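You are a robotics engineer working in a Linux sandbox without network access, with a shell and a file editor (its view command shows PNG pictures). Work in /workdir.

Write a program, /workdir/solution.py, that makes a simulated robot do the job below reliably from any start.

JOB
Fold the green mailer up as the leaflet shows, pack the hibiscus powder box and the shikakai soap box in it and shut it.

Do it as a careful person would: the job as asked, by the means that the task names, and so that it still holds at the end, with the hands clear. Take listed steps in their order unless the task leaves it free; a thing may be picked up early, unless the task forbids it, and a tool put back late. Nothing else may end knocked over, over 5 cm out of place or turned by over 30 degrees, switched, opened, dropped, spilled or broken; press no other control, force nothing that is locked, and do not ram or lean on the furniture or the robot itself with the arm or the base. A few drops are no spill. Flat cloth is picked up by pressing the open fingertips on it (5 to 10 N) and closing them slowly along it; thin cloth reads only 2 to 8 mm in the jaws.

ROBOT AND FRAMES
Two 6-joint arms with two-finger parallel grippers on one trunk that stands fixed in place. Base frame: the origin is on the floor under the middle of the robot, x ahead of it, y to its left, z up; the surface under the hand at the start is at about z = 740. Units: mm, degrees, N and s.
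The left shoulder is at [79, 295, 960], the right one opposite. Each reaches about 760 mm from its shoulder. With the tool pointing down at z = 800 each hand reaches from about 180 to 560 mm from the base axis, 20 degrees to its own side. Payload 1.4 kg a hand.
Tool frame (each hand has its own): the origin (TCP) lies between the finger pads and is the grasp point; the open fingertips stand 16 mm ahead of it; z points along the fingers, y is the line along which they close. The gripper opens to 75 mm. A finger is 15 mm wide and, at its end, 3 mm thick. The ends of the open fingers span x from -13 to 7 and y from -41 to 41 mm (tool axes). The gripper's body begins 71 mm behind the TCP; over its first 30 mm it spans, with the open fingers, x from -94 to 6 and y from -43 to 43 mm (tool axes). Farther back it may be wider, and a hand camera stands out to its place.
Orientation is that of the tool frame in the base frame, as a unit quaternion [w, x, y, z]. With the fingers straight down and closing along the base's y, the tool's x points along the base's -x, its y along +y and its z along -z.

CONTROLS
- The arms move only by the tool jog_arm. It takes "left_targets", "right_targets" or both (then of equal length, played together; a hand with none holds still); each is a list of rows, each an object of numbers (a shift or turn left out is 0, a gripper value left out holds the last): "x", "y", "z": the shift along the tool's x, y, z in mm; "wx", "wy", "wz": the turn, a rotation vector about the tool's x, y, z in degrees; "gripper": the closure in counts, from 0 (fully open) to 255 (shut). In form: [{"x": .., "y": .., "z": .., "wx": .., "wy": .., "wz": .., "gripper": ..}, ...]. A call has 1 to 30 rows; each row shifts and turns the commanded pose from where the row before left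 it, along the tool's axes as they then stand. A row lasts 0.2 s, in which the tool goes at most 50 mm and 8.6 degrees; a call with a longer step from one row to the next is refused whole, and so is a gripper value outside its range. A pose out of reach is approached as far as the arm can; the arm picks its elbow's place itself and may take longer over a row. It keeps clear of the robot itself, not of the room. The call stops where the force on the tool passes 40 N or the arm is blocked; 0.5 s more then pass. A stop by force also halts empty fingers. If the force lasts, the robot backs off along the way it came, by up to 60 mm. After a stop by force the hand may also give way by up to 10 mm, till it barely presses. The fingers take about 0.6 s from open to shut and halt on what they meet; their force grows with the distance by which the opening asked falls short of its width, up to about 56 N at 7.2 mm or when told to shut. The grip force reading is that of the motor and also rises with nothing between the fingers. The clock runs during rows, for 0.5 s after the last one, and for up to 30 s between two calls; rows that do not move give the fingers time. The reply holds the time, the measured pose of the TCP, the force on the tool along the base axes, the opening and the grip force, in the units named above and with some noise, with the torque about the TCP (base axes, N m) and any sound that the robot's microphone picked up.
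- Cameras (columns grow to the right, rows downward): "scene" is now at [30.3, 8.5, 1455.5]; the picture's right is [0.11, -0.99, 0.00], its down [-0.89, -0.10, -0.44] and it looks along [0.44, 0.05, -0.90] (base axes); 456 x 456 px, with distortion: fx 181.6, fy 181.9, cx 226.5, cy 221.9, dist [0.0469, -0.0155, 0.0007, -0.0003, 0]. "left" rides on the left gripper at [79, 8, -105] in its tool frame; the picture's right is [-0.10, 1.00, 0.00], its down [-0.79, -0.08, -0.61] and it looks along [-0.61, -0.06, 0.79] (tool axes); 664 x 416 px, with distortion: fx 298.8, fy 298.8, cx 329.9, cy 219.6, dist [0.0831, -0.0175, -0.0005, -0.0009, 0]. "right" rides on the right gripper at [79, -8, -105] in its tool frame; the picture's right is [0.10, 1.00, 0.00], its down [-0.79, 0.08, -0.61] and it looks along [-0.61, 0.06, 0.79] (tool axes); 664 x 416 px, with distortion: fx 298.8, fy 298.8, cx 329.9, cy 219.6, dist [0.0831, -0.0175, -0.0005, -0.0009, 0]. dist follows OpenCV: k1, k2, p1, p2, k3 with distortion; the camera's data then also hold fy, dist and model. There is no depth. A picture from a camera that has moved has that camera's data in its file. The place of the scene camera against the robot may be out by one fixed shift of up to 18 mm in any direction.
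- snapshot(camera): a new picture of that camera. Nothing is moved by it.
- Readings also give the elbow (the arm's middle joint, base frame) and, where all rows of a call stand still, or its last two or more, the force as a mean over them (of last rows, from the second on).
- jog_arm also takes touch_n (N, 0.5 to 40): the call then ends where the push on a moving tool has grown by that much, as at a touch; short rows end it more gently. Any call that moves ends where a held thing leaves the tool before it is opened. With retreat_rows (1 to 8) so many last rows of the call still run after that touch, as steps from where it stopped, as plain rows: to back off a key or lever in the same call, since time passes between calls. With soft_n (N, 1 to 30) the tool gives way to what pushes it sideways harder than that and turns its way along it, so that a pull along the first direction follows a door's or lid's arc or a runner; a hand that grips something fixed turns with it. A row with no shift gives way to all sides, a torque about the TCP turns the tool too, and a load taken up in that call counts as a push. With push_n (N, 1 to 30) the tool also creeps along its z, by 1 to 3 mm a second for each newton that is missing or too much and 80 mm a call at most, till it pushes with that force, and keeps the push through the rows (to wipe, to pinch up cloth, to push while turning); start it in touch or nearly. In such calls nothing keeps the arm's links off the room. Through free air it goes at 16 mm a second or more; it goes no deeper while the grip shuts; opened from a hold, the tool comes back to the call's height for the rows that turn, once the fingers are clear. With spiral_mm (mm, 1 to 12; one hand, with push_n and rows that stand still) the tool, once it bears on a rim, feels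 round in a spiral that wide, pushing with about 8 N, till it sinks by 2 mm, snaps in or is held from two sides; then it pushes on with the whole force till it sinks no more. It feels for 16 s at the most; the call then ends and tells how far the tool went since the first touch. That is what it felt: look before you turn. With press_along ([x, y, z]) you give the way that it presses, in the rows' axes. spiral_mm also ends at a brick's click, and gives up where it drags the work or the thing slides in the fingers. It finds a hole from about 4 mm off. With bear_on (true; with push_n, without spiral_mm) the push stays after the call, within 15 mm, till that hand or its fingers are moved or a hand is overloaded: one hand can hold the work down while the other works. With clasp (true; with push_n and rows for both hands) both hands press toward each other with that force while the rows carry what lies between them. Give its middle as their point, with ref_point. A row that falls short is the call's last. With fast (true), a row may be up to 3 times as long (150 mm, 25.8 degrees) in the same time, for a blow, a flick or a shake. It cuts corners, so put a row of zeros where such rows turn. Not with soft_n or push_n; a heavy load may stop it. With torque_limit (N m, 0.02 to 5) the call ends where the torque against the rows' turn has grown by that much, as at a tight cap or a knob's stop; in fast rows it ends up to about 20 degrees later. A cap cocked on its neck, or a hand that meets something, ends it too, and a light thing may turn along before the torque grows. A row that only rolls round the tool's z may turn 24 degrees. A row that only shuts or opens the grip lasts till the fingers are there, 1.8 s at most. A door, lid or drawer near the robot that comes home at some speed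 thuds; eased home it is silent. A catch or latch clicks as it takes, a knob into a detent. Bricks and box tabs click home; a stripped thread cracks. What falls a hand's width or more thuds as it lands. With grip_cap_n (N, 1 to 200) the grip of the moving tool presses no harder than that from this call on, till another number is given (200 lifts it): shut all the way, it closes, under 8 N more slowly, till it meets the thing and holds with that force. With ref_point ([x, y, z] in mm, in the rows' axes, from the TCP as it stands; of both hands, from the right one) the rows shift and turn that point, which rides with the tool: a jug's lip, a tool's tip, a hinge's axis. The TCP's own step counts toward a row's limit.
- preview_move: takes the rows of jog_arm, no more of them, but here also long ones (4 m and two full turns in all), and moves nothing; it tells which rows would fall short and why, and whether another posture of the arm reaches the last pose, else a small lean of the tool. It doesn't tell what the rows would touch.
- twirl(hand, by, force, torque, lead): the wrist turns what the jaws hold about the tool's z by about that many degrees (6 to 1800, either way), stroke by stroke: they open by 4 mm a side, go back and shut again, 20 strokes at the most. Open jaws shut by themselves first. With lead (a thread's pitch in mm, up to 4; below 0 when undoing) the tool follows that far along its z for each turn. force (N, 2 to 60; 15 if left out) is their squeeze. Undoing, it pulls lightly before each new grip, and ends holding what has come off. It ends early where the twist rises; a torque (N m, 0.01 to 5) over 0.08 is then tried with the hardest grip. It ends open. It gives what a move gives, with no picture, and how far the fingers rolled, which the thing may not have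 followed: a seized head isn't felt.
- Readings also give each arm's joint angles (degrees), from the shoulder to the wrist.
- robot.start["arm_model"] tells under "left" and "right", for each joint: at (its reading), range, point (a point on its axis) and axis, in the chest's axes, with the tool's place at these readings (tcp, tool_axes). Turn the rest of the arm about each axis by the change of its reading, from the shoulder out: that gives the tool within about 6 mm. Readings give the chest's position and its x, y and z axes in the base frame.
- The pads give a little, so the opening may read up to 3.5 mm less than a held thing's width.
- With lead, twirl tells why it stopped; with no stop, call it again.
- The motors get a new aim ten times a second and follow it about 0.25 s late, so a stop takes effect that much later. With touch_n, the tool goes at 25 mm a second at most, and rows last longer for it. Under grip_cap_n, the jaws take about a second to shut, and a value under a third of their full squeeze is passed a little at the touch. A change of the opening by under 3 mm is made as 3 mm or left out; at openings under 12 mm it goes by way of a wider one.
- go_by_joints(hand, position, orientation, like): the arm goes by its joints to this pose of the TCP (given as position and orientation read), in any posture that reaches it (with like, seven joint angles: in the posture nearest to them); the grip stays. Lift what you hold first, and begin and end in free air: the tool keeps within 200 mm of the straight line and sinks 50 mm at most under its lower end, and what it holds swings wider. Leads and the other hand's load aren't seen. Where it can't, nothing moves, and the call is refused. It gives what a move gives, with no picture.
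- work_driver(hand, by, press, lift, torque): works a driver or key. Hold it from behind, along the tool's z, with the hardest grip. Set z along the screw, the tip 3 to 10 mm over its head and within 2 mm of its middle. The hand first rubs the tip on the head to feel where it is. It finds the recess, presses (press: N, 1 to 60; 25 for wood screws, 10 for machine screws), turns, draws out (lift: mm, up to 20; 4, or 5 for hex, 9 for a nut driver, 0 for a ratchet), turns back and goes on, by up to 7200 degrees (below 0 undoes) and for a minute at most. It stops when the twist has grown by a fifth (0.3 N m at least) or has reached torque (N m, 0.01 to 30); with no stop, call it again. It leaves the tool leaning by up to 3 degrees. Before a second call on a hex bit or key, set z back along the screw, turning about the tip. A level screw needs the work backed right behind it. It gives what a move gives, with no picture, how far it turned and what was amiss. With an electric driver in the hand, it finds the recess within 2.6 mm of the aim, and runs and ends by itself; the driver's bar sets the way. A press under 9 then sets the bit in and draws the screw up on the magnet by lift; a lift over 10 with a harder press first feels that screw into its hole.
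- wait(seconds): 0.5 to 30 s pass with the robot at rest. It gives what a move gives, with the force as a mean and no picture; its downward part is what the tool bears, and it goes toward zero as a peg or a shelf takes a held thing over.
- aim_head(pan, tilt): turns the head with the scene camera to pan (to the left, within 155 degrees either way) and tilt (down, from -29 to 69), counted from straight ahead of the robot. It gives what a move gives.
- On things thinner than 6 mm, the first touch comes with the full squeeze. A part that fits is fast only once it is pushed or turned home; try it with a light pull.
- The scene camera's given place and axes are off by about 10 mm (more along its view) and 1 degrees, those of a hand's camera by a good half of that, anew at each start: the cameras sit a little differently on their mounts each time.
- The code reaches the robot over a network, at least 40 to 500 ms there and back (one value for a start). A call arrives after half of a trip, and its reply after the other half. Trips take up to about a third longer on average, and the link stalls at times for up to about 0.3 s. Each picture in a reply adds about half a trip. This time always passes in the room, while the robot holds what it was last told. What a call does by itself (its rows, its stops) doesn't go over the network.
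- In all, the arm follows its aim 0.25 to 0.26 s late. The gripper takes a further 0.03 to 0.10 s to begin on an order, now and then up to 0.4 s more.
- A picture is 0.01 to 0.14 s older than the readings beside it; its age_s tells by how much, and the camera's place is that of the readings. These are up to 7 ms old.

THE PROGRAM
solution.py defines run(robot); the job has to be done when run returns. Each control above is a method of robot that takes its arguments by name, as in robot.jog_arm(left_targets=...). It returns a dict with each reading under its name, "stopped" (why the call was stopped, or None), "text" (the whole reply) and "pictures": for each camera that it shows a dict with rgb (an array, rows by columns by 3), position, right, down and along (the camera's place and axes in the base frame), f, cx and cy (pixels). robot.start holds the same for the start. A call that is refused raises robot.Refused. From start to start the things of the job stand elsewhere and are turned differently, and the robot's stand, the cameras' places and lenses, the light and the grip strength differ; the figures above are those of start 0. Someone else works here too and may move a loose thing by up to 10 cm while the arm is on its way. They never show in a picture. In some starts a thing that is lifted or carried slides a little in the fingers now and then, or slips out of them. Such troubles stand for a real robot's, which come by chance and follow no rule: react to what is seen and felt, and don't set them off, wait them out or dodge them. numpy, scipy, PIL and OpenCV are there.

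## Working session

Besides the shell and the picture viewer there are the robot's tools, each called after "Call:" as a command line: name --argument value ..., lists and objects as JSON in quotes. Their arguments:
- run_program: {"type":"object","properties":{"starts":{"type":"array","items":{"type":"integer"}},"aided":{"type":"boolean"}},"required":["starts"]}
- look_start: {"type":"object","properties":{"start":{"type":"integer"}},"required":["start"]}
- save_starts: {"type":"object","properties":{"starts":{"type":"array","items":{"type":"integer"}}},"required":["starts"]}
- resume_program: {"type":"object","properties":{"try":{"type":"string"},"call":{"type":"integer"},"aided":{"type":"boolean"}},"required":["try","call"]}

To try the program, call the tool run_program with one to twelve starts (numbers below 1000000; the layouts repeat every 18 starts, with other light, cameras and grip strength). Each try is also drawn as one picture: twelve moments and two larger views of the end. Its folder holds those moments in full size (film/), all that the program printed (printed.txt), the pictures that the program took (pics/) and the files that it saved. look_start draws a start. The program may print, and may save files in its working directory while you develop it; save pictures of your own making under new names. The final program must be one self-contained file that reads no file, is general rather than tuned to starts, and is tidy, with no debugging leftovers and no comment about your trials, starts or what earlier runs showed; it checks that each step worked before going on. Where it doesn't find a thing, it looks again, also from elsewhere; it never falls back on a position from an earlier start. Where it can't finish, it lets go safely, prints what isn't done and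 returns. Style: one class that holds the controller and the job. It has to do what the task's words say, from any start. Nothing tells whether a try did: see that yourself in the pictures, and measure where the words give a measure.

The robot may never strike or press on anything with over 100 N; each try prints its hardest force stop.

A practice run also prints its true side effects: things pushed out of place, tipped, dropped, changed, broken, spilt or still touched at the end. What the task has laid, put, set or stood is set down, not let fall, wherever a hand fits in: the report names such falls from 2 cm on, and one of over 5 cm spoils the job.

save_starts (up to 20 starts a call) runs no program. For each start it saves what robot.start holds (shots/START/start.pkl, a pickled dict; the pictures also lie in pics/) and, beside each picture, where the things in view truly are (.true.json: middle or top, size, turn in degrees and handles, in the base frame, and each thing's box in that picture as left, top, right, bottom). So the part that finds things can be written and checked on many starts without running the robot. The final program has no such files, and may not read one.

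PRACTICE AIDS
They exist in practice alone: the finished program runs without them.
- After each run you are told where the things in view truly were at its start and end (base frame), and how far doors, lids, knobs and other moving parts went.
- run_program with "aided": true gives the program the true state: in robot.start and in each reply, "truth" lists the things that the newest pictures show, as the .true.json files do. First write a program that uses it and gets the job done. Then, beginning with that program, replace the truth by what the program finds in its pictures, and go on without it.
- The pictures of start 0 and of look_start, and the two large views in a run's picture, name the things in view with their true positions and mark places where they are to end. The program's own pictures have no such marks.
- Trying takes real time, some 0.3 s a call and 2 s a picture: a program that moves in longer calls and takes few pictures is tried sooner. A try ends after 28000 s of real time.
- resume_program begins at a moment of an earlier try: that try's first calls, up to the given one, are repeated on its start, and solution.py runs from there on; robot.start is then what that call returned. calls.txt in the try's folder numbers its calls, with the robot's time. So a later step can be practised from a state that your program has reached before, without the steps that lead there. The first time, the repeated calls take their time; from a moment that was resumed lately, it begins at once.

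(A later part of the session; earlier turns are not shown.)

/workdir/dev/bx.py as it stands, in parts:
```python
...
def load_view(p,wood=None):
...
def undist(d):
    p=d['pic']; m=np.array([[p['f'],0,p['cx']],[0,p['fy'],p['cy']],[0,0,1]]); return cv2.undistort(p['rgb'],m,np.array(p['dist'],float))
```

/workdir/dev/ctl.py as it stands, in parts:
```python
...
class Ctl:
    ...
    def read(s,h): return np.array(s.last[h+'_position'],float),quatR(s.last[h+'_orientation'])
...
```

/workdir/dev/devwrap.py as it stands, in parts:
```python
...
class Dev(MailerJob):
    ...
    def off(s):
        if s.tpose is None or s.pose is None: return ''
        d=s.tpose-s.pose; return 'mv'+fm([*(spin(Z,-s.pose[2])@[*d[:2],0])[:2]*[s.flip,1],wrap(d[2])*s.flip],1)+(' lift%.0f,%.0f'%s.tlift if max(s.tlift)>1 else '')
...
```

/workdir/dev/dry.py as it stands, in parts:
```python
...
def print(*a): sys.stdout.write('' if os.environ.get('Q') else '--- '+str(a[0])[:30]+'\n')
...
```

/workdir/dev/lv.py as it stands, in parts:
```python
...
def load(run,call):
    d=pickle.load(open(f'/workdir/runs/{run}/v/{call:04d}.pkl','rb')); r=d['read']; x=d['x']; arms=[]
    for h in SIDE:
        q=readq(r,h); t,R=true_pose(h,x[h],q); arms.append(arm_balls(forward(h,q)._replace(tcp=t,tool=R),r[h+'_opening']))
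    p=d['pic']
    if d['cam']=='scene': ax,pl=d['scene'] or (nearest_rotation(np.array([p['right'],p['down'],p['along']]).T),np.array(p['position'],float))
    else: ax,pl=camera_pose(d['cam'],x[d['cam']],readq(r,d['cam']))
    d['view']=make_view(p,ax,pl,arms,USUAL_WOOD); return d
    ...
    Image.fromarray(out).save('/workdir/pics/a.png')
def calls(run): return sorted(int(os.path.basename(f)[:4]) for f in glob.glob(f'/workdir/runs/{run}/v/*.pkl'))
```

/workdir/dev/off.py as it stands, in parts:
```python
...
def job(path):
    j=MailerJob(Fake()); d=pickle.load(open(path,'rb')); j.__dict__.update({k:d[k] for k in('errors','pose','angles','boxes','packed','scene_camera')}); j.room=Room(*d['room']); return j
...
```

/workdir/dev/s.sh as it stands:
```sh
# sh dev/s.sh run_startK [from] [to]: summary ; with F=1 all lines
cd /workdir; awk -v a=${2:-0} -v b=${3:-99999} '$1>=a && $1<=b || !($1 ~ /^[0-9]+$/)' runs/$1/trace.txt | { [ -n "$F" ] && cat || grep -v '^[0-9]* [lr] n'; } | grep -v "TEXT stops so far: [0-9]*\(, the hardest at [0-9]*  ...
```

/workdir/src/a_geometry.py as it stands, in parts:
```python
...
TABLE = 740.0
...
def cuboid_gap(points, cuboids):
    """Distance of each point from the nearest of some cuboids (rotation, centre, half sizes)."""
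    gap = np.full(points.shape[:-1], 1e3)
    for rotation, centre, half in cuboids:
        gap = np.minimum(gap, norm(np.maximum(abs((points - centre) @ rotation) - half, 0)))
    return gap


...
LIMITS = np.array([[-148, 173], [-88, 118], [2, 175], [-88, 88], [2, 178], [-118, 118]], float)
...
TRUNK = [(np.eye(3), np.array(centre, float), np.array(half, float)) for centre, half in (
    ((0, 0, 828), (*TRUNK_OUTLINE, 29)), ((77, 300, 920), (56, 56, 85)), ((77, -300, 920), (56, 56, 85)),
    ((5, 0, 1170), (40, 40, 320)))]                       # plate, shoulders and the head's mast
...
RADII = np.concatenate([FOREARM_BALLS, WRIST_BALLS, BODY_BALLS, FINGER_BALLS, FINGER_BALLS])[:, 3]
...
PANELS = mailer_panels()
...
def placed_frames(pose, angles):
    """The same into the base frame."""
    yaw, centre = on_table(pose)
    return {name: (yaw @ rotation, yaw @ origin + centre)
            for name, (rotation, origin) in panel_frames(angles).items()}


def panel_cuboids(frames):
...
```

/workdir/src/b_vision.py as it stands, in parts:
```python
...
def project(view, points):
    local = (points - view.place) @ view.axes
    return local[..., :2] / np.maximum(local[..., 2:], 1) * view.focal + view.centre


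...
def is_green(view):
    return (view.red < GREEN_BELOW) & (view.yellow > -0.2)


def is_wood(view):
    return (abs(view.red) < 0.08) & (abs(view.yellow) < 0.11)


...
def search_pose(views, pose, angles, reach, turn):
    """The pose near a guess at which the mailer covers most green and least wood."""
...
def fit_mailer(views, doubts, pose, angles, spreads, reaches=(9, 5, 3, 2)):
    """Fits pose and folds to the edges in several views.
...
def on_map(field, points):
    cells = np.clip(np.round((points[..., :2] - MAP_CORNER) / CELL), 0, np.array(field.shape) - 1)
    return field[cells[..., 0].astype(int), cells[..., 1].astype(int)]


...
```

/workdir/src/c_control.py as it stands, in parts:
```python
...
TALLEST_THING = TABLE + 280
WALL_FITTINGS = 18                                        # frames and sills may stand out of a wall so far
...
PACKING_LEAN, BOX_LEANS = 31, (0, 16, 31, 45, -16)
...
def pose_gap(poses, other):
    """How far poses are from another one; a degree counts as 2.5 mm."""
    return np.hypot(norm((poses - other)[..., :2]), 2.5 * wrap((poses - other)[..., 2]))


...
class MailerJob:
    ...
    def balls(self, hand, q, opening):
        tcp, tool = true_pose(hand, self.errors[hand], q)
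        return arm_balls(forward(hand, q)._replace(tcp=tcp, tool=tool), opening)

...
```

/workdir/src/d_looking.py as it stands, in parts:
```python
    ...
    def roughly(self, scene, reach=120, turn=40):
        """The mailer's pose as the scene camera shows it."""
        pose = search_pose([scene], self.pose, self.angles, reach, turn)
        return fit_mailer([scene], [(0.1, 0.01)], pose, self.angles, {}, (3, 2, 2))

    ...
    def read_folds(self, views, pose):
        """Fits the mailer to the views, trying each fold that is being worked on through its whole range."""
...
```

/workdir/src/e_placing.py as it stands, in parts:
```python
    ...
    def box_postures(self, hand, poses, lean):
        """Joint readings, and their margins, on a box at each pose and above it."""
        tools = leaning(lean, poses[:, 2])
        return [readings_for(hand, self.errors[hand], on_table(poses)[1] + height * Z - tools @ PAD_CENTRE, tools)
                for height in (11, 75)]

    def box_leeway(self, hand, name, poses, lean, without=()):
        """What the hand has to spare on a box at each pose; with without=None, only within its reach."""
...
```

View /tmp/map.png

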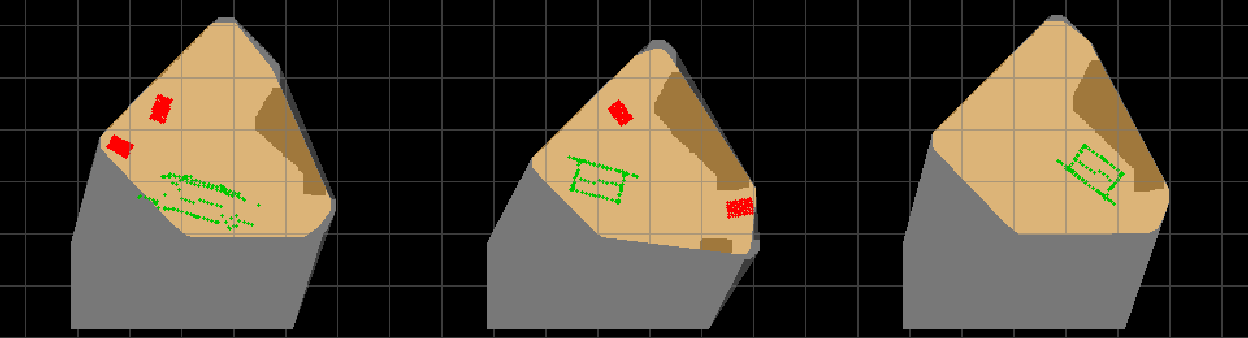

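```bash
cd /workdir; cat > /tmp/t3.py <<'E'
exec(open('/workdir/dev/off.py').read())
j=job('runs/090_start77/state_892.pkl'); n='hibiscus powder box'; print(j.boxes[n])
def why(pose,lean,hand='right'):
    o=[]
    for q,m in j.box_postures(hand,np.array([pose],float),lean):
        b=j.balls(hand,q,75); o.append('m%.0f j%d things%.0f walls%.0f trunk%.0f'%(m[0],np.minimum(q-LIMITS[:,0],LIMITS[:,1]-q)[0].argmin()+1,(np.hypot(np.maximum(on_map(j.room.things,b),0),np.maximum(b[...,2]-TALLEST_THING,0))-RADII).min(),(on_map(j.room.bounds,b)-np.interp(b[...,2]-TABLE,[60,140],[0,WALL_FITTINGS])-RADII).min(),(cuboid_gap(b,TRUNK)-RADII).min()))
    return o,j.box_leeway(hand,n,np.array([pose],float),lean)
for p in ([300,-540,-80],j.boxes[n]+[0,0,-180]):
  for lean in (-16,0,16,31,45): print(p,lean,why(p,lean))
E
python3 /tmp/t3.py; F=1 W=150 sh dev/s.sh 090_start79 865 905
```

```text
[ 299.9 -547.2   99.3]
[300, -540, -80] -16 (['m32 j4 things-42 walls-132 trunk119', 'm21 j4 things-35 walls-132 trunk133'], array([-63.]))
[300, -540, -80] 0 (['m52 j4 things-35 walls-83 trunk94', 'm40 j4 things-35 walls-83 trunk119'], array([-38.5]))
[300, -540, -80] 16 (['m53 j3 things-10 walls-23 trunk82', 'm58 j3 things-10 walls-23 trunk95'], array([-8.5]))
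[300, -540, -80] 31 (['m40 j3 things-10 walls17 trunk79', 'm44 j3 things-10 walls15 trunk81'], array([-2.]))
[300, -540, -80] 45 (['m29 j3 things0 walls45 trunk79', 'm32 j3 things0 walls38 trunk77'], array([3.]))
[ 299.9 -547.2  -80.7] -16 (['m31 j4 things-42 walls-135 trunk123', 'm21 j4 things-35 walls-135 trunk133'], array([-64.7]))
[ 299.9 -547.2  -80.7] 0 (['m52 j4 things-35 walls-93 trunk97', 'm40 j4 things-35 walls-93 trunk121'], array([-43.5]))
[ 299.9 -547.2  -80.7] 16 (['m55 j3 things-15 walls-33 trunk84', 'm58 j4 things-15 walls-33 trunk97'], array([-13.5]))
[ 299.9 -547.2  -80.7] 31 (['m41 j3 things-10 walls7 trunk80', 'm45 j3 things-10 walls5 trunk82'], array([-2.]))
[ 299.9 -547.2  -80.7] 45 (['m30 j3 things0 walls37 trunk80', 'm33 j3 things0 walls33 trunk78'], array([3.]))
866 l n11 fly 391,-65,999 e4 mv-1.5,131.4,180.0   
868 r n8 fly 297,-420,994 e1 mv-1.5,131.4,180.0   
869 LOOK 0.55 20s 439,-311,-307 mv-6.9,123.7,-179.5 f=88 b=92/89 oR=91 tR=82/80 iR=98 beR=90 feR=90 oL=91 tL=82 iL=98 beL=90 feL=90
869 SAVE the right wing is not in t1805 real1239
870 COURSE 439,-311,-307 -> 380,0,-450 cost 23 togo 179
870 > carry
870 > drag
871 l n24 g0,30,56 e0,-3,11 F1,2,1 op0.0/44 mv-7.3,93.1,173.5   
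873 l n2 g0,30,10 e-2,-5,14 F1,1,4 op0.0/44 mv-7.9,88.9,172.5 lid=0  
874 l n1 g0,30,10 e-1,-8,16 F-1,-0,3 op0.0/43 mv-10.3,87.0,170.5   
875 l n1 g0,30,10 e-4,-7,14 F2,4,6 op0.0/44 mv-10.3,87.0,169.5   
876 l n1 g0,30,10 e-4,-7,14 F-1,0,7 op0.0/43 mv-10.3,87.0,169.5   
877 TEXT stopped in row 10 (left hand): the arm was blocked (hand on something outside); the commanded pose is now the measured one
877 SETBACK stopped in row 10 (left hand): the arm was blocked (hand on something outside); the commanded pose is now the measured one
877 l n10 g0,30,1 e-7,-16,31 F-0,-1,-0 op0.0/44 mv-14.8,79.8,165.5   stopped in row 10 (left hand): the arm was blocked (hand on something outside); t
877 > recover
878 l n13 fly 384,-240,784 e14 mv2.7,131.0,164.5   
879 l n22 fly 243,277,1049 e17 mv3.8,134.4,164.5   
880 r n7 fly 236,-288,1034 e3 mv3.8,134.4,164.5   
883 l n11 fly 239,-101,986 e2 mv3.8,134.4,164.5   
885 r n19 fly 520,-199,944 e3 mv3.8,134.4,164.5   
887 l n12 fly 237,285,1037 e2 mv3.8,134.4,164.5   
888 r n18 fly 238,-285,1037 e3 mv3.8,134.4,164.5   
890 l n11 fly 386,-76,986 e6 mv-20.1,124.0,-175.6   
892 l n12 fly 236,286,1034 e2 mv-20.1,124.0,-175.6   
893 r n10 fly 267,-293,933 e2 mv-20.1,124.0,-175.6   
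895 r n9 fly 238,-285,1032 e3 mv-20.1,124.0,-175.6   
897 l n13 fly 274,-171,893 e5 mv-6.9,117.1,-178.4   
899 r n11 fly 337,-416,888 e2 mv-6.9,117.1,-178.4   
901 l n14 fly 238,283,1038 e4 mv-6.9,117.1,-178.4   
902 r n9 fly 235,-284,1032 e3 mv-6.9,117.1,-178.4   
903 > recover
```

View /workdir/runs/090_start79/film/11.png

```text
The path /workdir/runs/090_start79/film/11.png does not exist. Please provide a valid path.
```

```bash
cd /workdir; F=1 W=150 sh dev/s.sh 090_start79 803 869 | grep -v " [lr] n[1-9] g"; ls runs/090_start79/v | awk '$1>"0850" && $1<"0875"' | tr '\n' ' '; cat dev/bx.py; grep -n "^def \|^[A-Z_]* = " src/b_vision.py
```

```text
803 LOOK 0.83 4s 347,-242,-127 mv6.0,-11.6,-0.1 f=89 b=89 oR=90 tR=82/80 iR=98 beR=90 feR=90 [L]
803 SAVE the shikakai soap box is not packed t1682 real1168
804 COURSE 347,-242,-127 -> 347,-242,-127 cost 200 togo 201
804 PREP shikakai soap  347,-242,-127 1 right leeway 14 8s
804 SAVE prepared t1682 real1177
805 l n12 fly 239,287,1033 e5 mv6.0,-11.6,-0.1   
806 l n17 fly 470,102,822 e2 mv6.0,-11.6,-0.1   
807 BOX shik 635,100,-21 true 623,99,749,-20,0
808 l n17 fly 240,287,1032 e5 mv6.0,-11.6,-0.1   
808 > park shikakai soap box
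809 l n17 fly 539,116,879 e2 mv6.0,-11.6,-0.1   
810 BOX shik 637,99,160 true 623,99,749,-20,0
811 l n18 fly 240,286,1032 e6 mv6.0,-11.6,-0.1   
812 r n5 fly 240,-287,1032 e5 mv6.0,-11.6,-0.1   
812 > pick left shikakai soap box 637,99,340
813 l n17 g-447,26,80 e-3,-4,-1 F1,-3,0 op74.9/0 mv6.0,-11.6,-0.1   
821 > put left shikakai soap box 560,0,0
828 l n14 fly 243,288,1032 e8 mv6.0,-11.6,-0.1   
829 r n11 fly 560,-151,968 e4 mv6.0,-11.6,-0.1   
830 BOX shik 555,-3,0 true 545,-2,749,0,0
830 > pick right shikakai soap box 555,-3,0
831 r n18 g-316,22,80 e1,3,3 F2,-1,0 op74.9/0 mv6.0,-11.6,-0.1   
850 r n7 fly 235,-288,1032 e4 mv5.0,-8.6,-0.1   
852 l n16 fly 429,-99,993 e4 mv5.0,-8.6,-0.1   
854 r n6 fly 365,-420,1024 e3 mv5.0,-8.6,-0.1   
856 l n17 fly 239,286,1032 e4 mv5.0,-8.6,-0.1   
857 r n5 fly 237,-287,1040 e6 mv5.0,-8.6,-0.1   
859 l n13 fly 274,-133,979 e3 mv11.8,-134.5,0.5   
861 r n14 fly 443,-332,993 e4 mv11.8,-134.5,0.5   
863 l n13 fly 239,284,1034 e3 mv11.8,-134.5,0.5   
864 r n12 fly 237,-288,1036 e3 mv11.8,-134.5,0.5   
866 l n11 fly 391,-65,999 e4 mv-1.5,131.4,180.0   
868 r n8 fly 297,-420,994 e1 mv-1.5,131.4,180.0   
869 LOOK 0.55 20s 439,-311,-307 mv-6.9,123.7,-179.5 f=88 b=92/89 oR=91 tR=82/80 iR=98 beR=90 feR=90 oL=91 tL=82 iL=98 beL=90 feL=90
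869 SAVE the right wing is not in t1805 real1239
0851.pkl 0853.pkl 0855.pkl 0858.pkl 0860.pkl 0862.pkl 0865.pkl 0867.pkl 0869.pkl 0870.pkl 0872.pkl exec(open('/workdir/dev/off.py').read())
def load_view(p,wood=None):
    d=pickle.load(open(p,'rb')); cam=d['cam']; pic=d['pic']; r=d['read']
    def meas(h):
        w,x,y,z=r[h+'_orientation']; return np.array(r[h+'_position'],float),Rotation.from_quat([x,y,z,w]).as_matrix()
    qs={h:inverse(h,*meas(h))[0] for h in SIDE}
    arms=[]
    for h in SIDE:
        tcp,tool=true_pose(h,d['x'][h],qs[h]); arms.append(arm_balls(forward(h,qs[h])._replace(tcp=tcp,tool=tool),r[h+'_opening']))
    if cam=='scene':
        given=nearest_rotation(np.transpose([pic[k] for k in('right','down','along')])); axes,place=d['scene'] or (given,np.array(pic['position'],float))
    else: axes,place=camera_pose(cam,d['x'][cam],qs[cam])
    return d,make_view(pic,axes,place,arms,USUAL_WOOD if wood is None else wood)
def undist(d):
    p=d['pic']; m=np.array([[p['f'],0,p['cx']],[0,p['fy'],p['cy']],[0,0,1]]); return cv2.undistort(p['rgb'],m,np.array(p['dist'],float))
11:BOXES = {'hibiscus powder box': np.array([90, 52, 19.0]), 'shikakai soap box': np.array([78, 48, 19.0])}
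14:def make_view(picture, axes, place, arms, wood):
34:def draw_arm(view, balls):
46:def project(view, points):
51:def sight_lines(view, pixels):
56:def at_pixels(image, pixels, outside):
63:def is_green(view):
67:def is_wood(view):
71:def over_wood(view):
77:def first_panel(origin, directions, frames):
88:def search_pose(views, pose, angles, reach, turn):
108:def find_edges(view, frames, reach, chosen=slice(None)):
152:def edge_errors(view, frames, edges):
157:def nudged(view, error):
162:def carried_by(name):
171:def covered_green(view, frames):
183:def scan_folds(views, pose, angles, names, candidates):
198:def fit_mailer(views, doubts, pose, angles, spreads, reaches=(9, 5, 3, 2)):
239:FINGER_END = np.array([5.5, 38.6, 16.0])
242:def find_fingertips(view, hand):
266:def box_corners(name, pose):
272:def find_box(view, name, allowed):
303:def solve_arm_errors(errors, pose, sightings, fingertips):
337:MAP_POINTS = np.dstack([np.mgrid[-200:1100:CELL, -900:700:CELL].transpose(1, 2, 0), np.full((260, 320), TABLE)])
342:def on_map(field, points):
347:def depth_inside(mask):
352:def hull_of(mask):
357:def discs(points, radii):
365:def map_room(scene, close_views, mailer, boxes):
```

```bash
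cd /workdir; sed -n '77,107p;171,237p' src/b_vision.py; python3 - <<'E'
import pickle,cv2,numpy as np
ims=[cv2.resize(pickle.load(open(f'runs/090_start79/v/{n}.pkl','rb'))['pic']['rgb'],(480,300)) for n in '0853 0855 0858 0860 0862 0865'.split()]
cv2.imwrite('/tmp/m.png',np.vstack([np.hstack(ims[:3]),np.hstack(ims[3:])])[...,::-1])
E
```

```text
def first_panel(origin, directions, frames):
    """Number of the first panel that each line of sight meets, or -1."""
    nearest, number = np.full(directions.shape[:-1], np.inf), np.full(directions.shape[:-1], -1)
    for index, (rotation, shift) in enumerate(frames.values()):
        start, along = (origin - shift) @ rotation, directions @ rotation
        reach = (np.sign(start[2]) * CARD / 2 - start[2]) / (along[..., 2] + 1e-9)
        hit = (reach > 0) & (reach < nearest) & (panel_at(start + reach[..., None] * along) == index)
        nearest, number = np.where(hit, reach, nearest), np.where(hit, index, number)
    return number


def search_pose(views, pose, angles, reach, turn):
    """The pose near a guess at which the mailer covers most green and least wood."""
    points = face_points(angles)
    scores = [(1.0 * is_green(view) - 0.7 * is_wood(view)) * (view.hidden == 0) for view in views]
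    for step in (20, 7, 2.5):
        shifts = np.arange(-(reach // step), reach // step + 1) * step
        turns = np.arange(-(turn * 2.5 // step), turn * 2.5 // step + 1) * step / 2.5
        poses = pose + np.stack(np.meshgrid(shifts, shifts, turns), -1).reshape(-1, 3)
        total = np.zeros(len(poses))
        for view, score in zip(views, scores):
            blur = 0.3 * step * view.focal[0] / norm(view.place - on_table(pose)[1])
            score = cv2.GaussianBlur(score, (0, 0), max(blur, 0.5))
            for part in np.array_split(np.arange(len(poses)), len(poses) // 2000 + 1):
                yaw, centre = on_table(poses[part])
                pixels = project(view, points @ np.swapaxes(yaw, 1, 2) + centre[:, None])
                total[part] += at_pixels(score, pixels, 0).sum(1)
        pose, reach, turn = poses[np.argmax(total)], 1.3 * step, 0.52 * step
    return pose


def covered_green(view, frames):
    """The area (square mm) of green that the mailer covers in a view, less that of anything else."""
    mask = np.zeros(view.red.shape, np.uint8)
    for name, (rotation, origin) in frames.items():
        outline = PANELS[name].outline @ rotation[:, :2].T + origin
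        if np.all((outline - view.place) @ view.axes[:, 2] > 20):
            cv2.fillPoly(mask, [np.int32(project(view, outline) * 8)], 1, shift=3)
    red = view.red[::3, ::3][(mask > view.hidden)[::3, ::3]]
    pixel = 3 * norm(frames['base'][1] - view.place) / view.focal[0]
    return (np.sum(red < GREEN_BELOW) - np.sum(red > GREEN_BELOW + 0.1)) * pixel**2


def scan_folds(views, pose, angles, names, candidates):
    """The angles of a chain of folds that explain the pictures best; they are kept unless clearly beaten."""
    chosen = np.isin(EDGE_PANEL, [list(PANELS).index(name) for name in carried_by(names[0])])
    candidates = np.r_[[[angles[name] for name in names]], candidates]
    scores = -0.08 * norm(candidates - candidates[0])
    scores[0] += 4
    for i, candidate in enumerate(candidates):
        frames = placed_frames(pose, {**angles, **dict(zip(names, candidate))})
        for view in views:
            edges = find_edges(view, frames, 3, chosen)
            support = np.exp(-np.square(edge_errors(view, frames, edges) / 2.5)).sum()
            scores[i] += support - 0.3 * edges.expected + covered_green(view, frames) / 120
    return {**angles, **dict(zip(names, candidates[np.argmax(scores)]))}


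def fit_mailer(views, doubts, pose, angles, spreads, reaches=(9, 5, 3, 2)):
    """Fits pose and folds to the edges in several views.

    doubts: how far each camera may be off (mm, degrees); spreads: how far each free fold may be.
    The fit's share is the part of the expected edges that was found.
    """
    free = list(spreads)
    scale = np.r_[15, 15, 6, list(spreads.values()), np.repeat(doubts, 3)]
    first_view = 3 + len(free)

    def state(x):
        x = x * scale
        folds = {**angles, **{name: angles[name] + change for name, change in zip(free, x[3:])}}
        return pose + x[:3], folds, [nudged(v, e) for v, e in zip(views, x[first_view:].reshape(-1, 6))]

    def errors(x):
        where, folds, cameras = state(x)
        frames = placed_frames(where, folds)
        return np.concatenate([edge_errors(v, frames, e) for v, e in zip(cameras, edges)])

    x = np.zeros(len(scale))
    for reach in reaches:
        where, folds, cameras = state(x)
        edges = [find_edges(view, placed_frames(where, folds), reach) for view in cameras]
        error = errors(x)
        slope = np.stack([(errors(x + 0.02 * e) - error) / 0.02 for e in np.eye(len(x))], -1)
        change = np.zeros(len(x))
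        for tolerance in np.geomspace(reach, max(0.7, reach / 4), 5):
            weight = 0.7 / (1 + np.square((error + slope @ change) / tolerance))**2
            weight /= max(1, tolerance**2)
            change = -np.linalg.solve(slope.T @ (slope * weight[:, None]) + np.eye(len(x)),
                                      slope.T @ (weight * error) + x)
        x = x + change
    where, folds, cameras = state(x)
    frames = placed_frames(where, folds)
    close = [abs(edge_errors(view, frames, e)) < 1.5 for view, e in zip(cameras, edges)]
    edges = [Edges(*(a[keep] for a in e[:4]), e.expected) for e, keep in zip(edges, close)]
    share = sum(len(e.panel) for e in edges) / (sum(e.expected for e in edges) + 10)
    return Fit(share, where, folds, cameras, edges)
```

View /tmp/m.png

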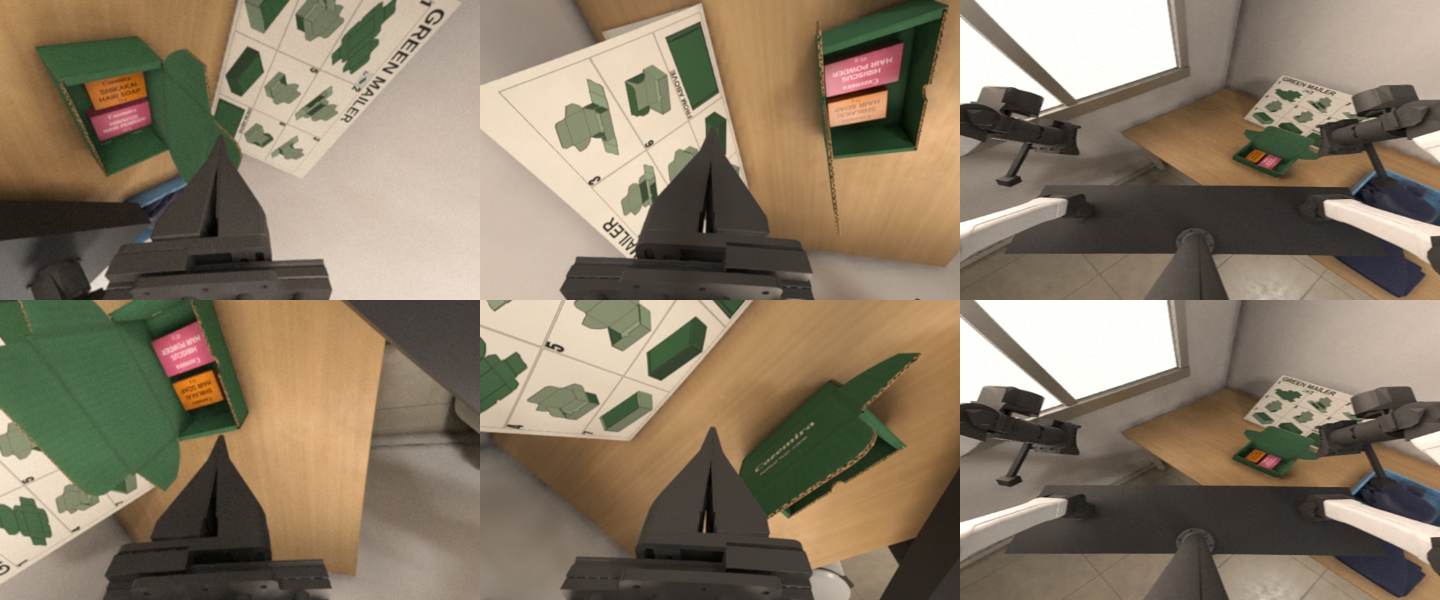

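```bash
cd /workdir; cat > /tmp/t4.py <<'E'
exec(open('/workdir/dev/bx.py').read())
j=job('runs/090_start79/state_804.pkl'); j.moving=('lid',)
L={n:load_view(f'runs/090_start79/v/{n}.pkl') for n in '0853 0855 0858 0860 0862 0865 0867 0869'.split()}
V={n:v for n,(d,v) in L.items()}; print(j.pose,L['0853'][0]['pose'],{k:round(a) for k,a in j.angles.items()})
for ns in (['0853'],['0855'],['0853','0855'],['0860','0862'],['0867','0869']):
    f=j.read_folds([V[n] for n in ns],j.pose); print(ns,'%.2f'%f.share,f.pose,[(len(e.panel),e.expected) for e in f.edges],round(f.angles['lid']))
    print('   search',search_pose([V[n] for n in ns],j.pose,j.angles,40,16))
s=V['0858']; f=fit_mailer([s],[(0.1,0.01)],j.pose,j.angles,{},(2,2)); print('stay',f.share,f.pose); f=j.roughly(s,160,60); print('rough',f.share,f.pose)
f=j.read_folds([V['0853'],V['0855']],j.pose); ims=[]
for n,v,e in zip(('0853','0855'),f.views,f.edges):
    im=undist(L[n][0])[...,::-1].copy(); fr=placed_frames(f.pose,f.angles)
    for name,(R,o) in fr.items(): cv2.polylines(im,[np.int32(project(v,PANELS[name].outline@R[:,:2].T+o))],True,(0,255,255),1)
    im[v.hidden>0]=im[v.hidden>0]//2+np.uint8([100,0,0]); ims.append(im)
cv2.imwrite('/tmp/m.png',np.hstack(ims))
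E
python3 /tmp/t4.py; sed -n '14,33p;108,151p' src/b_vision.py
```

```text
[ 346.9 -242.2 -126.9] [ 346.9 -242.2 -126.9] {'front': 89, 'back': 89, 'lid': 0, 'tuck': 0, 'outerR': 90, 'topR': 82, 'innerR': 98, 'back earR': 90, 'front earR': 90, 'wingR': 0, 'outerL': 90, 'topL': 82, 'innerL': 98, 'back earL': 90, 'front earL': 90, 'wingL': 0}
['0853'] 0.60 [ 353.3 -247.1 -126.9] [(113, 178)] 0
   search [ 355.4 -248.2 -122.3]
['0855'] 0.42 [ 347.8 -243.4 -128.1] [(68, 152)] 124
   search [ 340.9 -238.7 -126.5]
['0853', '0855'] 0.55 [ 348.7 -242.9 -127.8] [(118, 218), (93, 157)] 0
   search [ 351.4 -244.7 -126.9]
['0860', '0862'] 0.76 [ 349.5 -241.6 -127.7] [(123, 183), (144, 157)] 0
   search [ 349.4 -239.7 -125.9]
['0867', '0869'] 0.85 [ 348.9 -242.7 -127.8] [(137, 160), (129, 142)] 0
   search [ 400.9 -282.2 -125.1]
stay 0.6394230769230769 [ 349.2 -245.8 -127.5]
rough 0.2826086956521739 [ 450.8 -313.6 -127.5]
def make_view(picture, axes, place, arms, wood):
    """arms: the ball centres of each arm; wood: its colour, unless the card in sight tells better."""
    focal, centre = np.array([picture['f'], picture['fy']]), np.array([picture['cx'], picture['cy']])
    matrix = np.array([[focal[0], 0, centre[0]], [0, focal[1], centre[1]], [0, 0, 1]])
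    height, width = picture['rgb'].shape[:2]
    maps = cv2.initUndistortRectifyMap(matrix, np.array(picture['dist'], float), None, matrix,
                                       (width, height), cv2.CV_32FC1)
    image = cv2.remap(picture['rgb'], *maps, cv2.INTER_CUBIC, borderMode=cv2.BORDER_REPLICATE)
    image = cv2.GaussianBlur(image.astype(np.float32), (0, 0), 0.6) + 4
    colour = np.log(image[..., :2] / image[..., 1:])
    card = cv2.erode(np.uint8(np.all(abs(colour - wood - GREEN) < 0.2, -1)), np.ones((5, 5))) > 0
    if card.sum() > 1000:
        wood = np.median(colour[card], 0) - GREEN
    hidden = np.uint8((maps[0] < 1) | (maps[0] > width - 2) | (maps[1] < 1) | (maps[1] > height - 2))
    view = View(axes, place, focal, centre, wood, *cv2.split(colour - np.float32(wood)), np.log(image.sum(-1)), hidden)
    for balls in arms:
        draw_arm(view, balls)
    return view


def find_edges(view, frames, reach, chosen=slice(None)):
    """Looks for the mailer's edges within reach (pixels) of where the frames put them.

    Against the room an edge is a step from green; against more card only a cut edge shows, as a
    brown line. Gives those found, and how many were expected.
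    """
    panel, place, outward = EDGE_PANEL[chosen], EDGE_PLACE[chosen], EDGE_NORMAL[chosen]
    rotations, origins = stacked(frames, panel)
    middle, outward, face = turned(rotations, place) + origins, turned(rotations, outward), rotations[..., 2]
    facing = ((view.place - middle) * face).sum(-1)
    rim = middle + face * np.sign(facing)[:, None] * CARD / 2
    pixel = project(view, rim)
    normal = unit(project(view, rim + np.cross(outward, face)) - pixel) @ [[0, -1], [1, 0]]
    normal *= np.sign(((project(view, rim + outward) - pixel) * normal).sum(-1))[:, None]
    cut_width = ((project(view, 2 * middle - rim) - pixel) * normal).sum(-1)
    probes = pixel + normal * np.array([-2.5 + 0 * facing, np.maximum(cut_width, 0) + 3])[..., None]
    inside, outside = first_panel(view.place, sight_lines(view, probes), frames)
    line = (outside >= 0) & EDGE_CUT[chosen] & (cut_width > 0.7)
    usable = ((inside == panel) & ((outside < 0) | line) & ((rim - view.place) @ view.axes[:, 2] > 60)
              & (at_pixels(view.hidden, probes, 1).sum(0) == 0))
    panel, place, pixel, normal, line, cut_width, facing = (
        a[usable] for a in (panel, place, pixel, normal, line, cut_width, facing))
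    pixel = pixel + normal * (line * cut_width / 2)[:, None]
    offsets = np.arange(-reach - 4, reach + 4.1, 0.5)
    path = pixel[:, None] + normal[:, None] * offsets[:, None]
    red = map_coordinates(view.red, [path[..., 1], path[..., 0]], order=1, mode='nearest')
    before, here, after = red[:, 2:-14], red[:, 8:-8], red[:, 14:-2]
    step = (np.minimum(after, -0.1) - before) * (before < GREEN_BELOW - 0.06) * (after > GREEN_BELOW + 0.06)
    ridge = (here - np.maximum(red[:, :-16], red[:, 16:])) * (red[:, :-16] < GREEN_BELOW)
    sharp = red[:, 10:-6] - red[:, 6:-10]
    strength = np.where(line[:, None], ridge, np.where(step > 0.2, sharp, 0))
    best = np.argmax(strength * (1 - 0.4 * abs(offsets[8:-8]) / reach), 1)
    rows = np.arange(len(best))
    window = red[rows[:, None], best[:, None] + np.arange(4, 13)]
    low, high = window.min(1, keepdims=True), window.max(1, keepdims=True)
    level = (window - low) / (high - low + 1e-6)
    fine = np.where(line, (level**2 @ np.arange(-2, 2.1, 0.5)) / ((level**2).sum(1) + 1e-6),
                    0.5 * (4.5 - level.sum(1)))
    found = pixel + normal * (offsets[best + 8] + fine)[:, None]
    seen = (strength[rows, best] > 0.09) & (at_pixels(view.hidden, found + 3 * normal, 1) == 0)
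    point = place + Z * (~line * np.sign(facing) * CARD / 2)[:, None]
    return Edges(panel[seen], point[seen], normal[seen], found[seen], len(seen))
```

View /tmp/m.png

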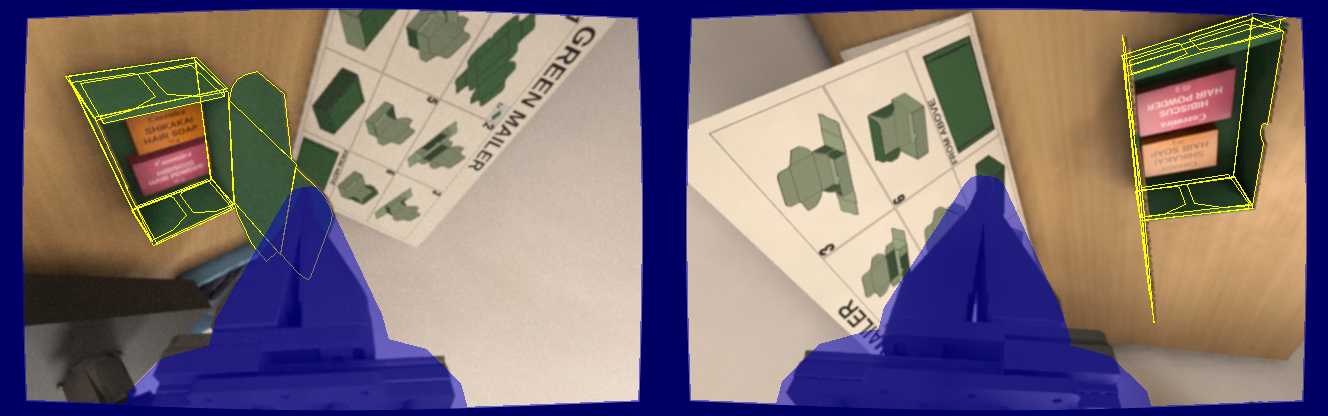

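```bash
cd /workdir; F=1 W=150 sh dev/s.sh 090_start62 331 338; ls runs/090_start62 runs/090_start62/film; sed -n '63,76p;337,391p' src/b_vision.py; grep -il "leant" runs/*/trace.txt | tr '\n' ' '
```

```text
331 l n3 g-247,117,11 e0,3,3 F-0,1,1 op74.9/0 mv-1.6,-4.4,0.7   
332 l n7 g-247,117,11 e-0,1,-1 F-0,-1,-0 op47.9/16 mv-1.6,-4.4,0.7   
333 l n4 g-247,117,60 e0,-1,-9 F0,2,-1 op47.9/16 mv-1.6,-4.4,0.7   
333 > put left shikakai soap box 560,160,100
334 l n17 g-283,160,60 e2,-3,-3 F-0,-2,-2 op47.9/15 mv-1.6,-4.4,0.7   
335 TEXT the left forearm leant on something, up to 5 N
335 l n3 g-283,160,35 e1,-2,1 F1,-2,0 op47.9/16 mv-1.6,-4.4,0.7   
336 l n1 g-283,160,35 e1,-0,-1 F1,-4,-1 op47.9/16 mv-1.6,-4.4,0.7   
337 l n5 g-283,160,8 e1,1,2 F-1,-1,1 op47.9/16 mv-1.6,-4.4,0.7   
338 l n8 g-283,160,65 e2,-7,-14 F1,0,-1 op54.9/0 mv-1.6,-4.4,0.7   
338 COURSE 326,-66,-107 -> 460,80,-90 cost 0 togo 63
338 > park shikakai soap box
runs/090_start62:
calls.txt
film
film.png
pics
printed.txt
solution.py
state_129.pkl
state_168.pkl
state_184.pkl
state_213.pkl
state_247.pkl
state_280.pkl
state_40.pkl
trace.txt
v

runs/090_start62/film:
00_0s.png
01_195s.png
02_560s.png
03_862s.png
04_924s.png
05_981s.png
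06_1033s.png
07_1059s.png
08_1091s.png
09_1131s.png
10_1156s.png
11_1192s.png
def is_green(view):
    return (view.red < GREEN_BELOW) & (view.yellow > -0.2)


def is_wood(view):
    return (abs(view.red) < 0.08) & (abs(view.yellow) < 0.11)


def over_wood(view):
    """red and yellow less what is left of them on the bare table in this very picture."""
    bare = (abs(view.red) < 0.15) & (abs(view.yellow) < 0.15)
    return [tint - (np.median(tint[bare]) if bare.sum() > 500 else 0) for tint in (view.red, view.yellow)]


MAP_POINTS = np.dstack([np.mgrid[-200:1100:CELL, -900:700:CELL].transpose(1, 2, 0), np.full((260, 320), TABLE)])
# Maps of distances: to whatever stands on the table, to the room's bounds, in from the table's edge.
Room = namedtuple('Room', 'things bounds support')


def on_map(field, points):
    cells = np.clip(np.round((points[..., :2] - MAP_CORNER) / CELL), 0, np.array(field.shape) - 1)
    return field[cells[..., 0].astype(int), cells[..., 1].astype(int)]


def depth_inside(mask):
    """Distance of each cell from the mask's border; negative outside."""
    return CELL * (distance_transform_edt(mask) - distance_transform_edt(~mask))


def hull_of(mask):
    corners = cv2.convexHull(np.int32(np.argwhere(mask)[:, ::-1]))
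    return cv2.fillConvexPoly(np.zeros(mask.shape, np.uint8), corners, 1) > 0


def discs(points, radii):
    """A mask on the map with a disc round each point."""
    mask = np.zeros(MAP_POINTS.shape[:2], np.uint8)
    for cell, radius in zip((points[:, :2] - MAP_CORNER) / CELL, np.broadcast_to(radii, len(points))):
        cv2.circle(mask, (round(cell[1]), round(cell[0])), round(radius / CELL), 1, -1)
    return mask > 0


def map_room(scene, close_views, mailer, boxes):
    """Free is the table's top round the mailer where it shows bare, and the air from there to the robot.

    The floor may have the table's hue, so its edge is taken where the brightness steps.
    """
    def bare(view, farthest):
        colour = is_wood(view) | is_green(view) | (view.red > 0.075)
        near = (norm(MAP_POINTS - view.place) < farthest) & ((MAP_POINTS - view.place) @ view.axes[:, 2] > 50)
        return near & at_pixels(colour & (view.hidden == 0), project(view, MAP_POINTS), False)

    def patch(mask, cuts=False):
        mask = (cv2.morphologyEx(np.uint8(mask), cv2.MORPH_CLOSE, np.ones((3, 3))) > cuts) | known
        labels = cv2.connectedComponents(cv2.morphologyEx(mask, cv2.MORPH_OPEN, np.ones((9, 9))))[1]
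        return cv2.morphologyEx(np.uint8(labels == on_map(labels, mailer)), cv2.MORPH_CLOSE, np.ones((9, 9))) > 0

    known = np.uint8(discs(np.array([mailer, *boxes]), 45))
    seen = bare(scene, 2000)
    rims = cv2.morphologyEx(cv2.medianBlur(scene.light, 3), cv2.MORPH_GRADIENT, np.ones((3, 3))) > 0.14
    rims &= cv2.dilate(np.uint8(is_green(scene) | (scene.red > 0.2)), np.ones((9, 9))) == 0
    top = hull_of(patch(seen, at_pixels(rims, project(scene, MAP_POINTS), False))
                  | (depth_inside(hull_of(patch(seen))) > 35))
    free = patch(np.any([seen] + [bare(view, 2 * (view.place[2] - TABLE)) for view in close_views], 0))
    robot = np.all(abs(MAP_POINTS[..., :2]) <= TRUNK_OUTLINE, -1)
    bounds = hull_of(top | free | robot)
    before = hull_of(top | robot) & ~top
    open_air = cv2.morphologyEx(np.uint8(free | before), cv2.MORPH_CLOSE, np.ones((7, 7))) > 0
    return Room(depth_inside(open_air), depth_inside(bounds), depth_inside(top))
runs/087_start23/trace.txt runs/087_start24/trace.txt runs/090_start62/trace.txt 
```

```bash
cd /workdir; for r in 087_start23 087_start24; do grep -B2 -A1 "leant" runs/$r/trace.txt | cut -c1-130; done; cat > /tmp/t5.py <<'E'
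exec(open('/workdir/dev/off.py').read())
j=job('runs/090_start62/state_280.pkl'); j.pose=np.array([326,-66,-107.]); n='shikakai soap box'
for lean in BOX_LEANS:
  pose=np.array([560,160,100.]); o=[]
  for q,m in j.box_postures('left',pose[None],lean):
    b=j.balls('left',q,48); w=(on_map(j.room.bounds,b)-RADII)[0]; c=(cuboid_gap(b,panel_cuboids(placed_frames(j.pose,j.angles)))-RADII)[0]
    o.append('m%.0f wall %.0f@%d %s card %.0f@%d %s'%(m[0],w.min(),w.argmin(),b[0,w.argmin()].round(),c.min(),c.argmin(),b[0,c.argmin()].round()))
  print(lean,o,j.box_leeway('left',n,pose[None],lean))
E
python3 /tmp/t5.py; sed -n '334,336p' runs/090_start62/calls.txt; ls runs/090_start62/pics | awk '$1>"32" && $1<"342"' | tr '\n' ' '
```

```text
174 l n8 g172,31,1 e-0,2,2 F-4,9,9 op0.0/42 mv35.8,-29.2,-9.7   
175 l n3 g171,33,58 e-3,2,-8 F-0,6,-0 op0.0/42 mv36.5,-29.9,-9.7   
176 TEXT the left forearm leant on something, up to 13 N
176 l n17 fly 254,294,1008 e4 mv36.5,-29.9,-9.7   
--
186 COURSE 337,-57,26 -> 340,-60,8 cost 0 togo 17
186 > drag
187 TEXT the left forearm leant on something, up to 46 N
187 l n14 g116,88,56 e1,-0,-0 F0,-0,0 op0.0/43 mv3.9,-4.3,0.4   
--
406 l n15 fly 440,63,1000 e3 mv3.3,5.6,0.3   
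407 LOOK 0.90 8s 291,-100,-104 mv3.9,1.5,0.6 front=87 feR=-9 feL=-9 wL=12
408 TEXT the left forearm leant on something, up to 10 N
408 l n22 g142,174,71 e-23,3,20 F-3,-2,2 op21.9/0 mv4.2,2.5,0.6   
409 TEXT the left forearm leant on something, up to 18 N
409 l n2 g142,174,21 e-1,-1,-2 F1,-2,1 op21.9/0 mv4.2,2.5,0.6   
--
424 l n17 g121,-58,60 e7,15,17 F11,-3,7 op5.1/15 mv2.5,8.1,2.6 beR=-5 wR=1 beL=-5  
426 l n15 g121,65,129 e3,3,2 F0,-3,-0 op2.7/10 mv2.5,8.1,2.6 beR=-1 wR=3 lid=0 beL=-1  
427 TEXT the left forearm leant on something, up to 8 N
427 l n5 g183,73,162 e-14,-9,2 F-1,4,-0 op39.7/0 mv2.5,8.1,2.6   
428 TEXT the left forearm leant on something, up to 10 N
428 r n4 g-202,3,77 e3,-0,1 F-1,-1,-2 op0.0/42 mv2.5,8.1,2.6   
429 TEXT the left forearm leant on something, up to 8 N
429 l n16 fly 311,63,956 e3 mv2.5,8.1,2.6   
233 l n3 g380,256,35 e-2,1,-1 F-8,2,-0 op47.7/16 mv0.2,4.5,0.5   
234 l n1 g380,256,35 e-1,0,-1 F-8,4,-0 op47.7/16 mv0.2,4.5,0.5   
235 TEXT the left forearm leant on something, up to 4 N
235 l n5 g380,256,8 e-1,-2,3 F-3,1,0 op47.7/16 mv0.2,4.5,0.5   
0 ['m5 wall 25@9 [618. 190. 930.] card 88@25 [533. 155. 760.]', 'm5 wall 25@9 [618. 190. 994.] card 113@24 [534. 155. 814.]'] [4.9]
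16 ['m-1 wall 53@49 [588. 212. 835.] card 88@25 [534. 153. 760.]', 'm-9 wall 53@49 [585. 213. 898.] card 107@20 [567.  47. 910.]'] [-9.]
31 ['m-14 wall 78@49 [567. 199. 843.] card 66@27 [508. 156. 769.]', 'm-18 wall 82@49 [560. 202. 902.] card 84@20 [541.  38. 871.]'] [-17.7]
45 ['m-31 wall 99@49 [539. 193. 846.] card 45@29 [477. 158. 779.]', 'm-34 wall 103@49 [535. 194. 903.] card 61@20 [514.  43. 835.]'] [-33.8]
-16 ['m9 wall -3@9 [611. 242. 917.] card 89@25 [533. 158. 760.]', 'm9 wall -7@9 [611. 243. 981.] card 113@24 [534. 155. 814.]'] [-9.4]
334 734.0 s jog_arm
335 735.3 s jog_arm
336 736.2 s jog_arm
334_left.json 334_left.png 337_left.json 337_left.png 
```

View /workdir/runs/090_start62/film/03_862s.png

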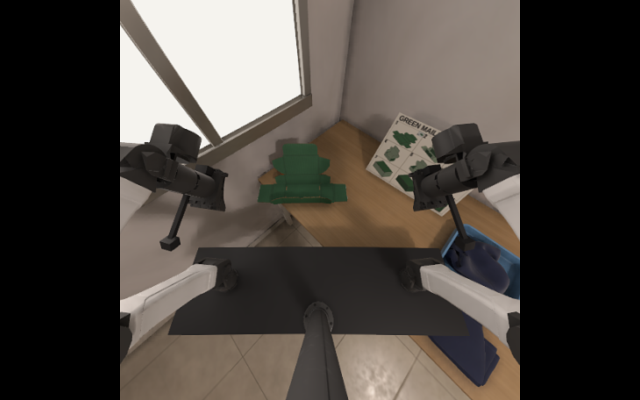

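```bash
cd /workdir; cat > /tmp/t6.py <<'E'
exec(open('/workdir/dev/bx.py').read())
import os
src=open('/workdir/src/b_vision.py').read(); a=src.index('def search_pose'); b=src.index('def find_edges'); body=src[a:b]
old="(1.0 * is_green(view) - 0.7 * is_wood(view))"; assert old in body
F={}
for k,e in dict(old=old,all="(1.7 * is_green(view) - 0.7)",mix="(1.4 * is_green(view) - 0.4 - 0.3 * is_wood(view))").items():
    exec(body.replace(old,e).replace('def search_pose','def sp_'+k)); F[k]=globals()['sp_'+k]
rng=np.random.default_rng(0); res={k:[] for k in F}
for run in ('090_start79','090_start77','090_start83','090_start62','089_start58','087_start24'):
    fs=[f for f in sorted(glob.glob(f'runs/{run}/v/*.pkl')) if os.path.getsize(f)<700000]
    for f in fs[3::max(1,len(fs)//14)]:
        d,v=load_view(f)
        if d['cam']!='scene' or d['scene'] is None or d['tpose'] is None: continue
        start=d['tpose']+rng.uniform(-1,1,3)*[60,60,15]; ang={**d['angles'],**d['tang']}; o=[]
        for k,sp in F.items():
            p=sp([v],start,ang,140,45); p=fit_mailer([v],[(0.1,0.01)],p,ang,{},(3,2,2)).pose; res[k].append(pose_gap(p,d['tpose'])); o.append(round(res[k][-1]))
        if max(o)>22: print(f,o,round(ang['back']),round(ang['outerR']),round(ang['lid']))
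print({k:(len(r),(np.array(r)>22).sum(),np.median(r).round(1)) for k,r in res.items()})
E
timeout 570 python3 /tmp/t6.py
```

```text
runs/090_start79/v/0336.pkl [15, 111, 101] 0 0 0
runs/090_start79/v/0742.pkl [17, 47, 17] 89 90 -1
runs/090_start79/v/0851.pkl [135, 135, 135] 89 90 -2
runs/090_start79/v/0896.pkl [131, 132, 131] 89 90 0
runs/090_start79/v/0942.pkl [133, 132, 131] 89 90 0
runs/090_start79/v/0988.pkl [153, 132, 131] 89 90 0
runs/090_start79/v/1034.pkl [133, 132, 133] 89 90 0
runs/090_start77/v/0892.pkl [188, 177, 176] 89 90 -1
runs/090_start83/v/0522.pkl [36, 36, 36] 88 90 0
runs/090_start83/v/0637.pkl [168, 200, 168] 89 90 -1
runs/090_start83/v/0680.pkl [4, 147, 149] 89 90 -1
runs/089_start58/v/0553.pkl [142, 115, 115] 70 0 0
runs/089_start58/v/0667.pkl [6, 163, 163] 88 90 0
runs/089_start58/v/0838.pkl [141, 135, 135] 89 90 -1
runs/089_start58/v/1013.pkl [165, 141, 143] 89 90 -1
runs/087_start24/v/0600.pkl [139, 7, 7] 89 90 -2
runs/087_start24/v/0797.pkl [131, 131, 131] 90 90 -2
{'old': (89, np.int64(13), np.float64(4.2)), 'all': (89, np.int64(16), np.float64(4.2)), 'mix': (89, np.int64(15), np.float64(4.2))}
```

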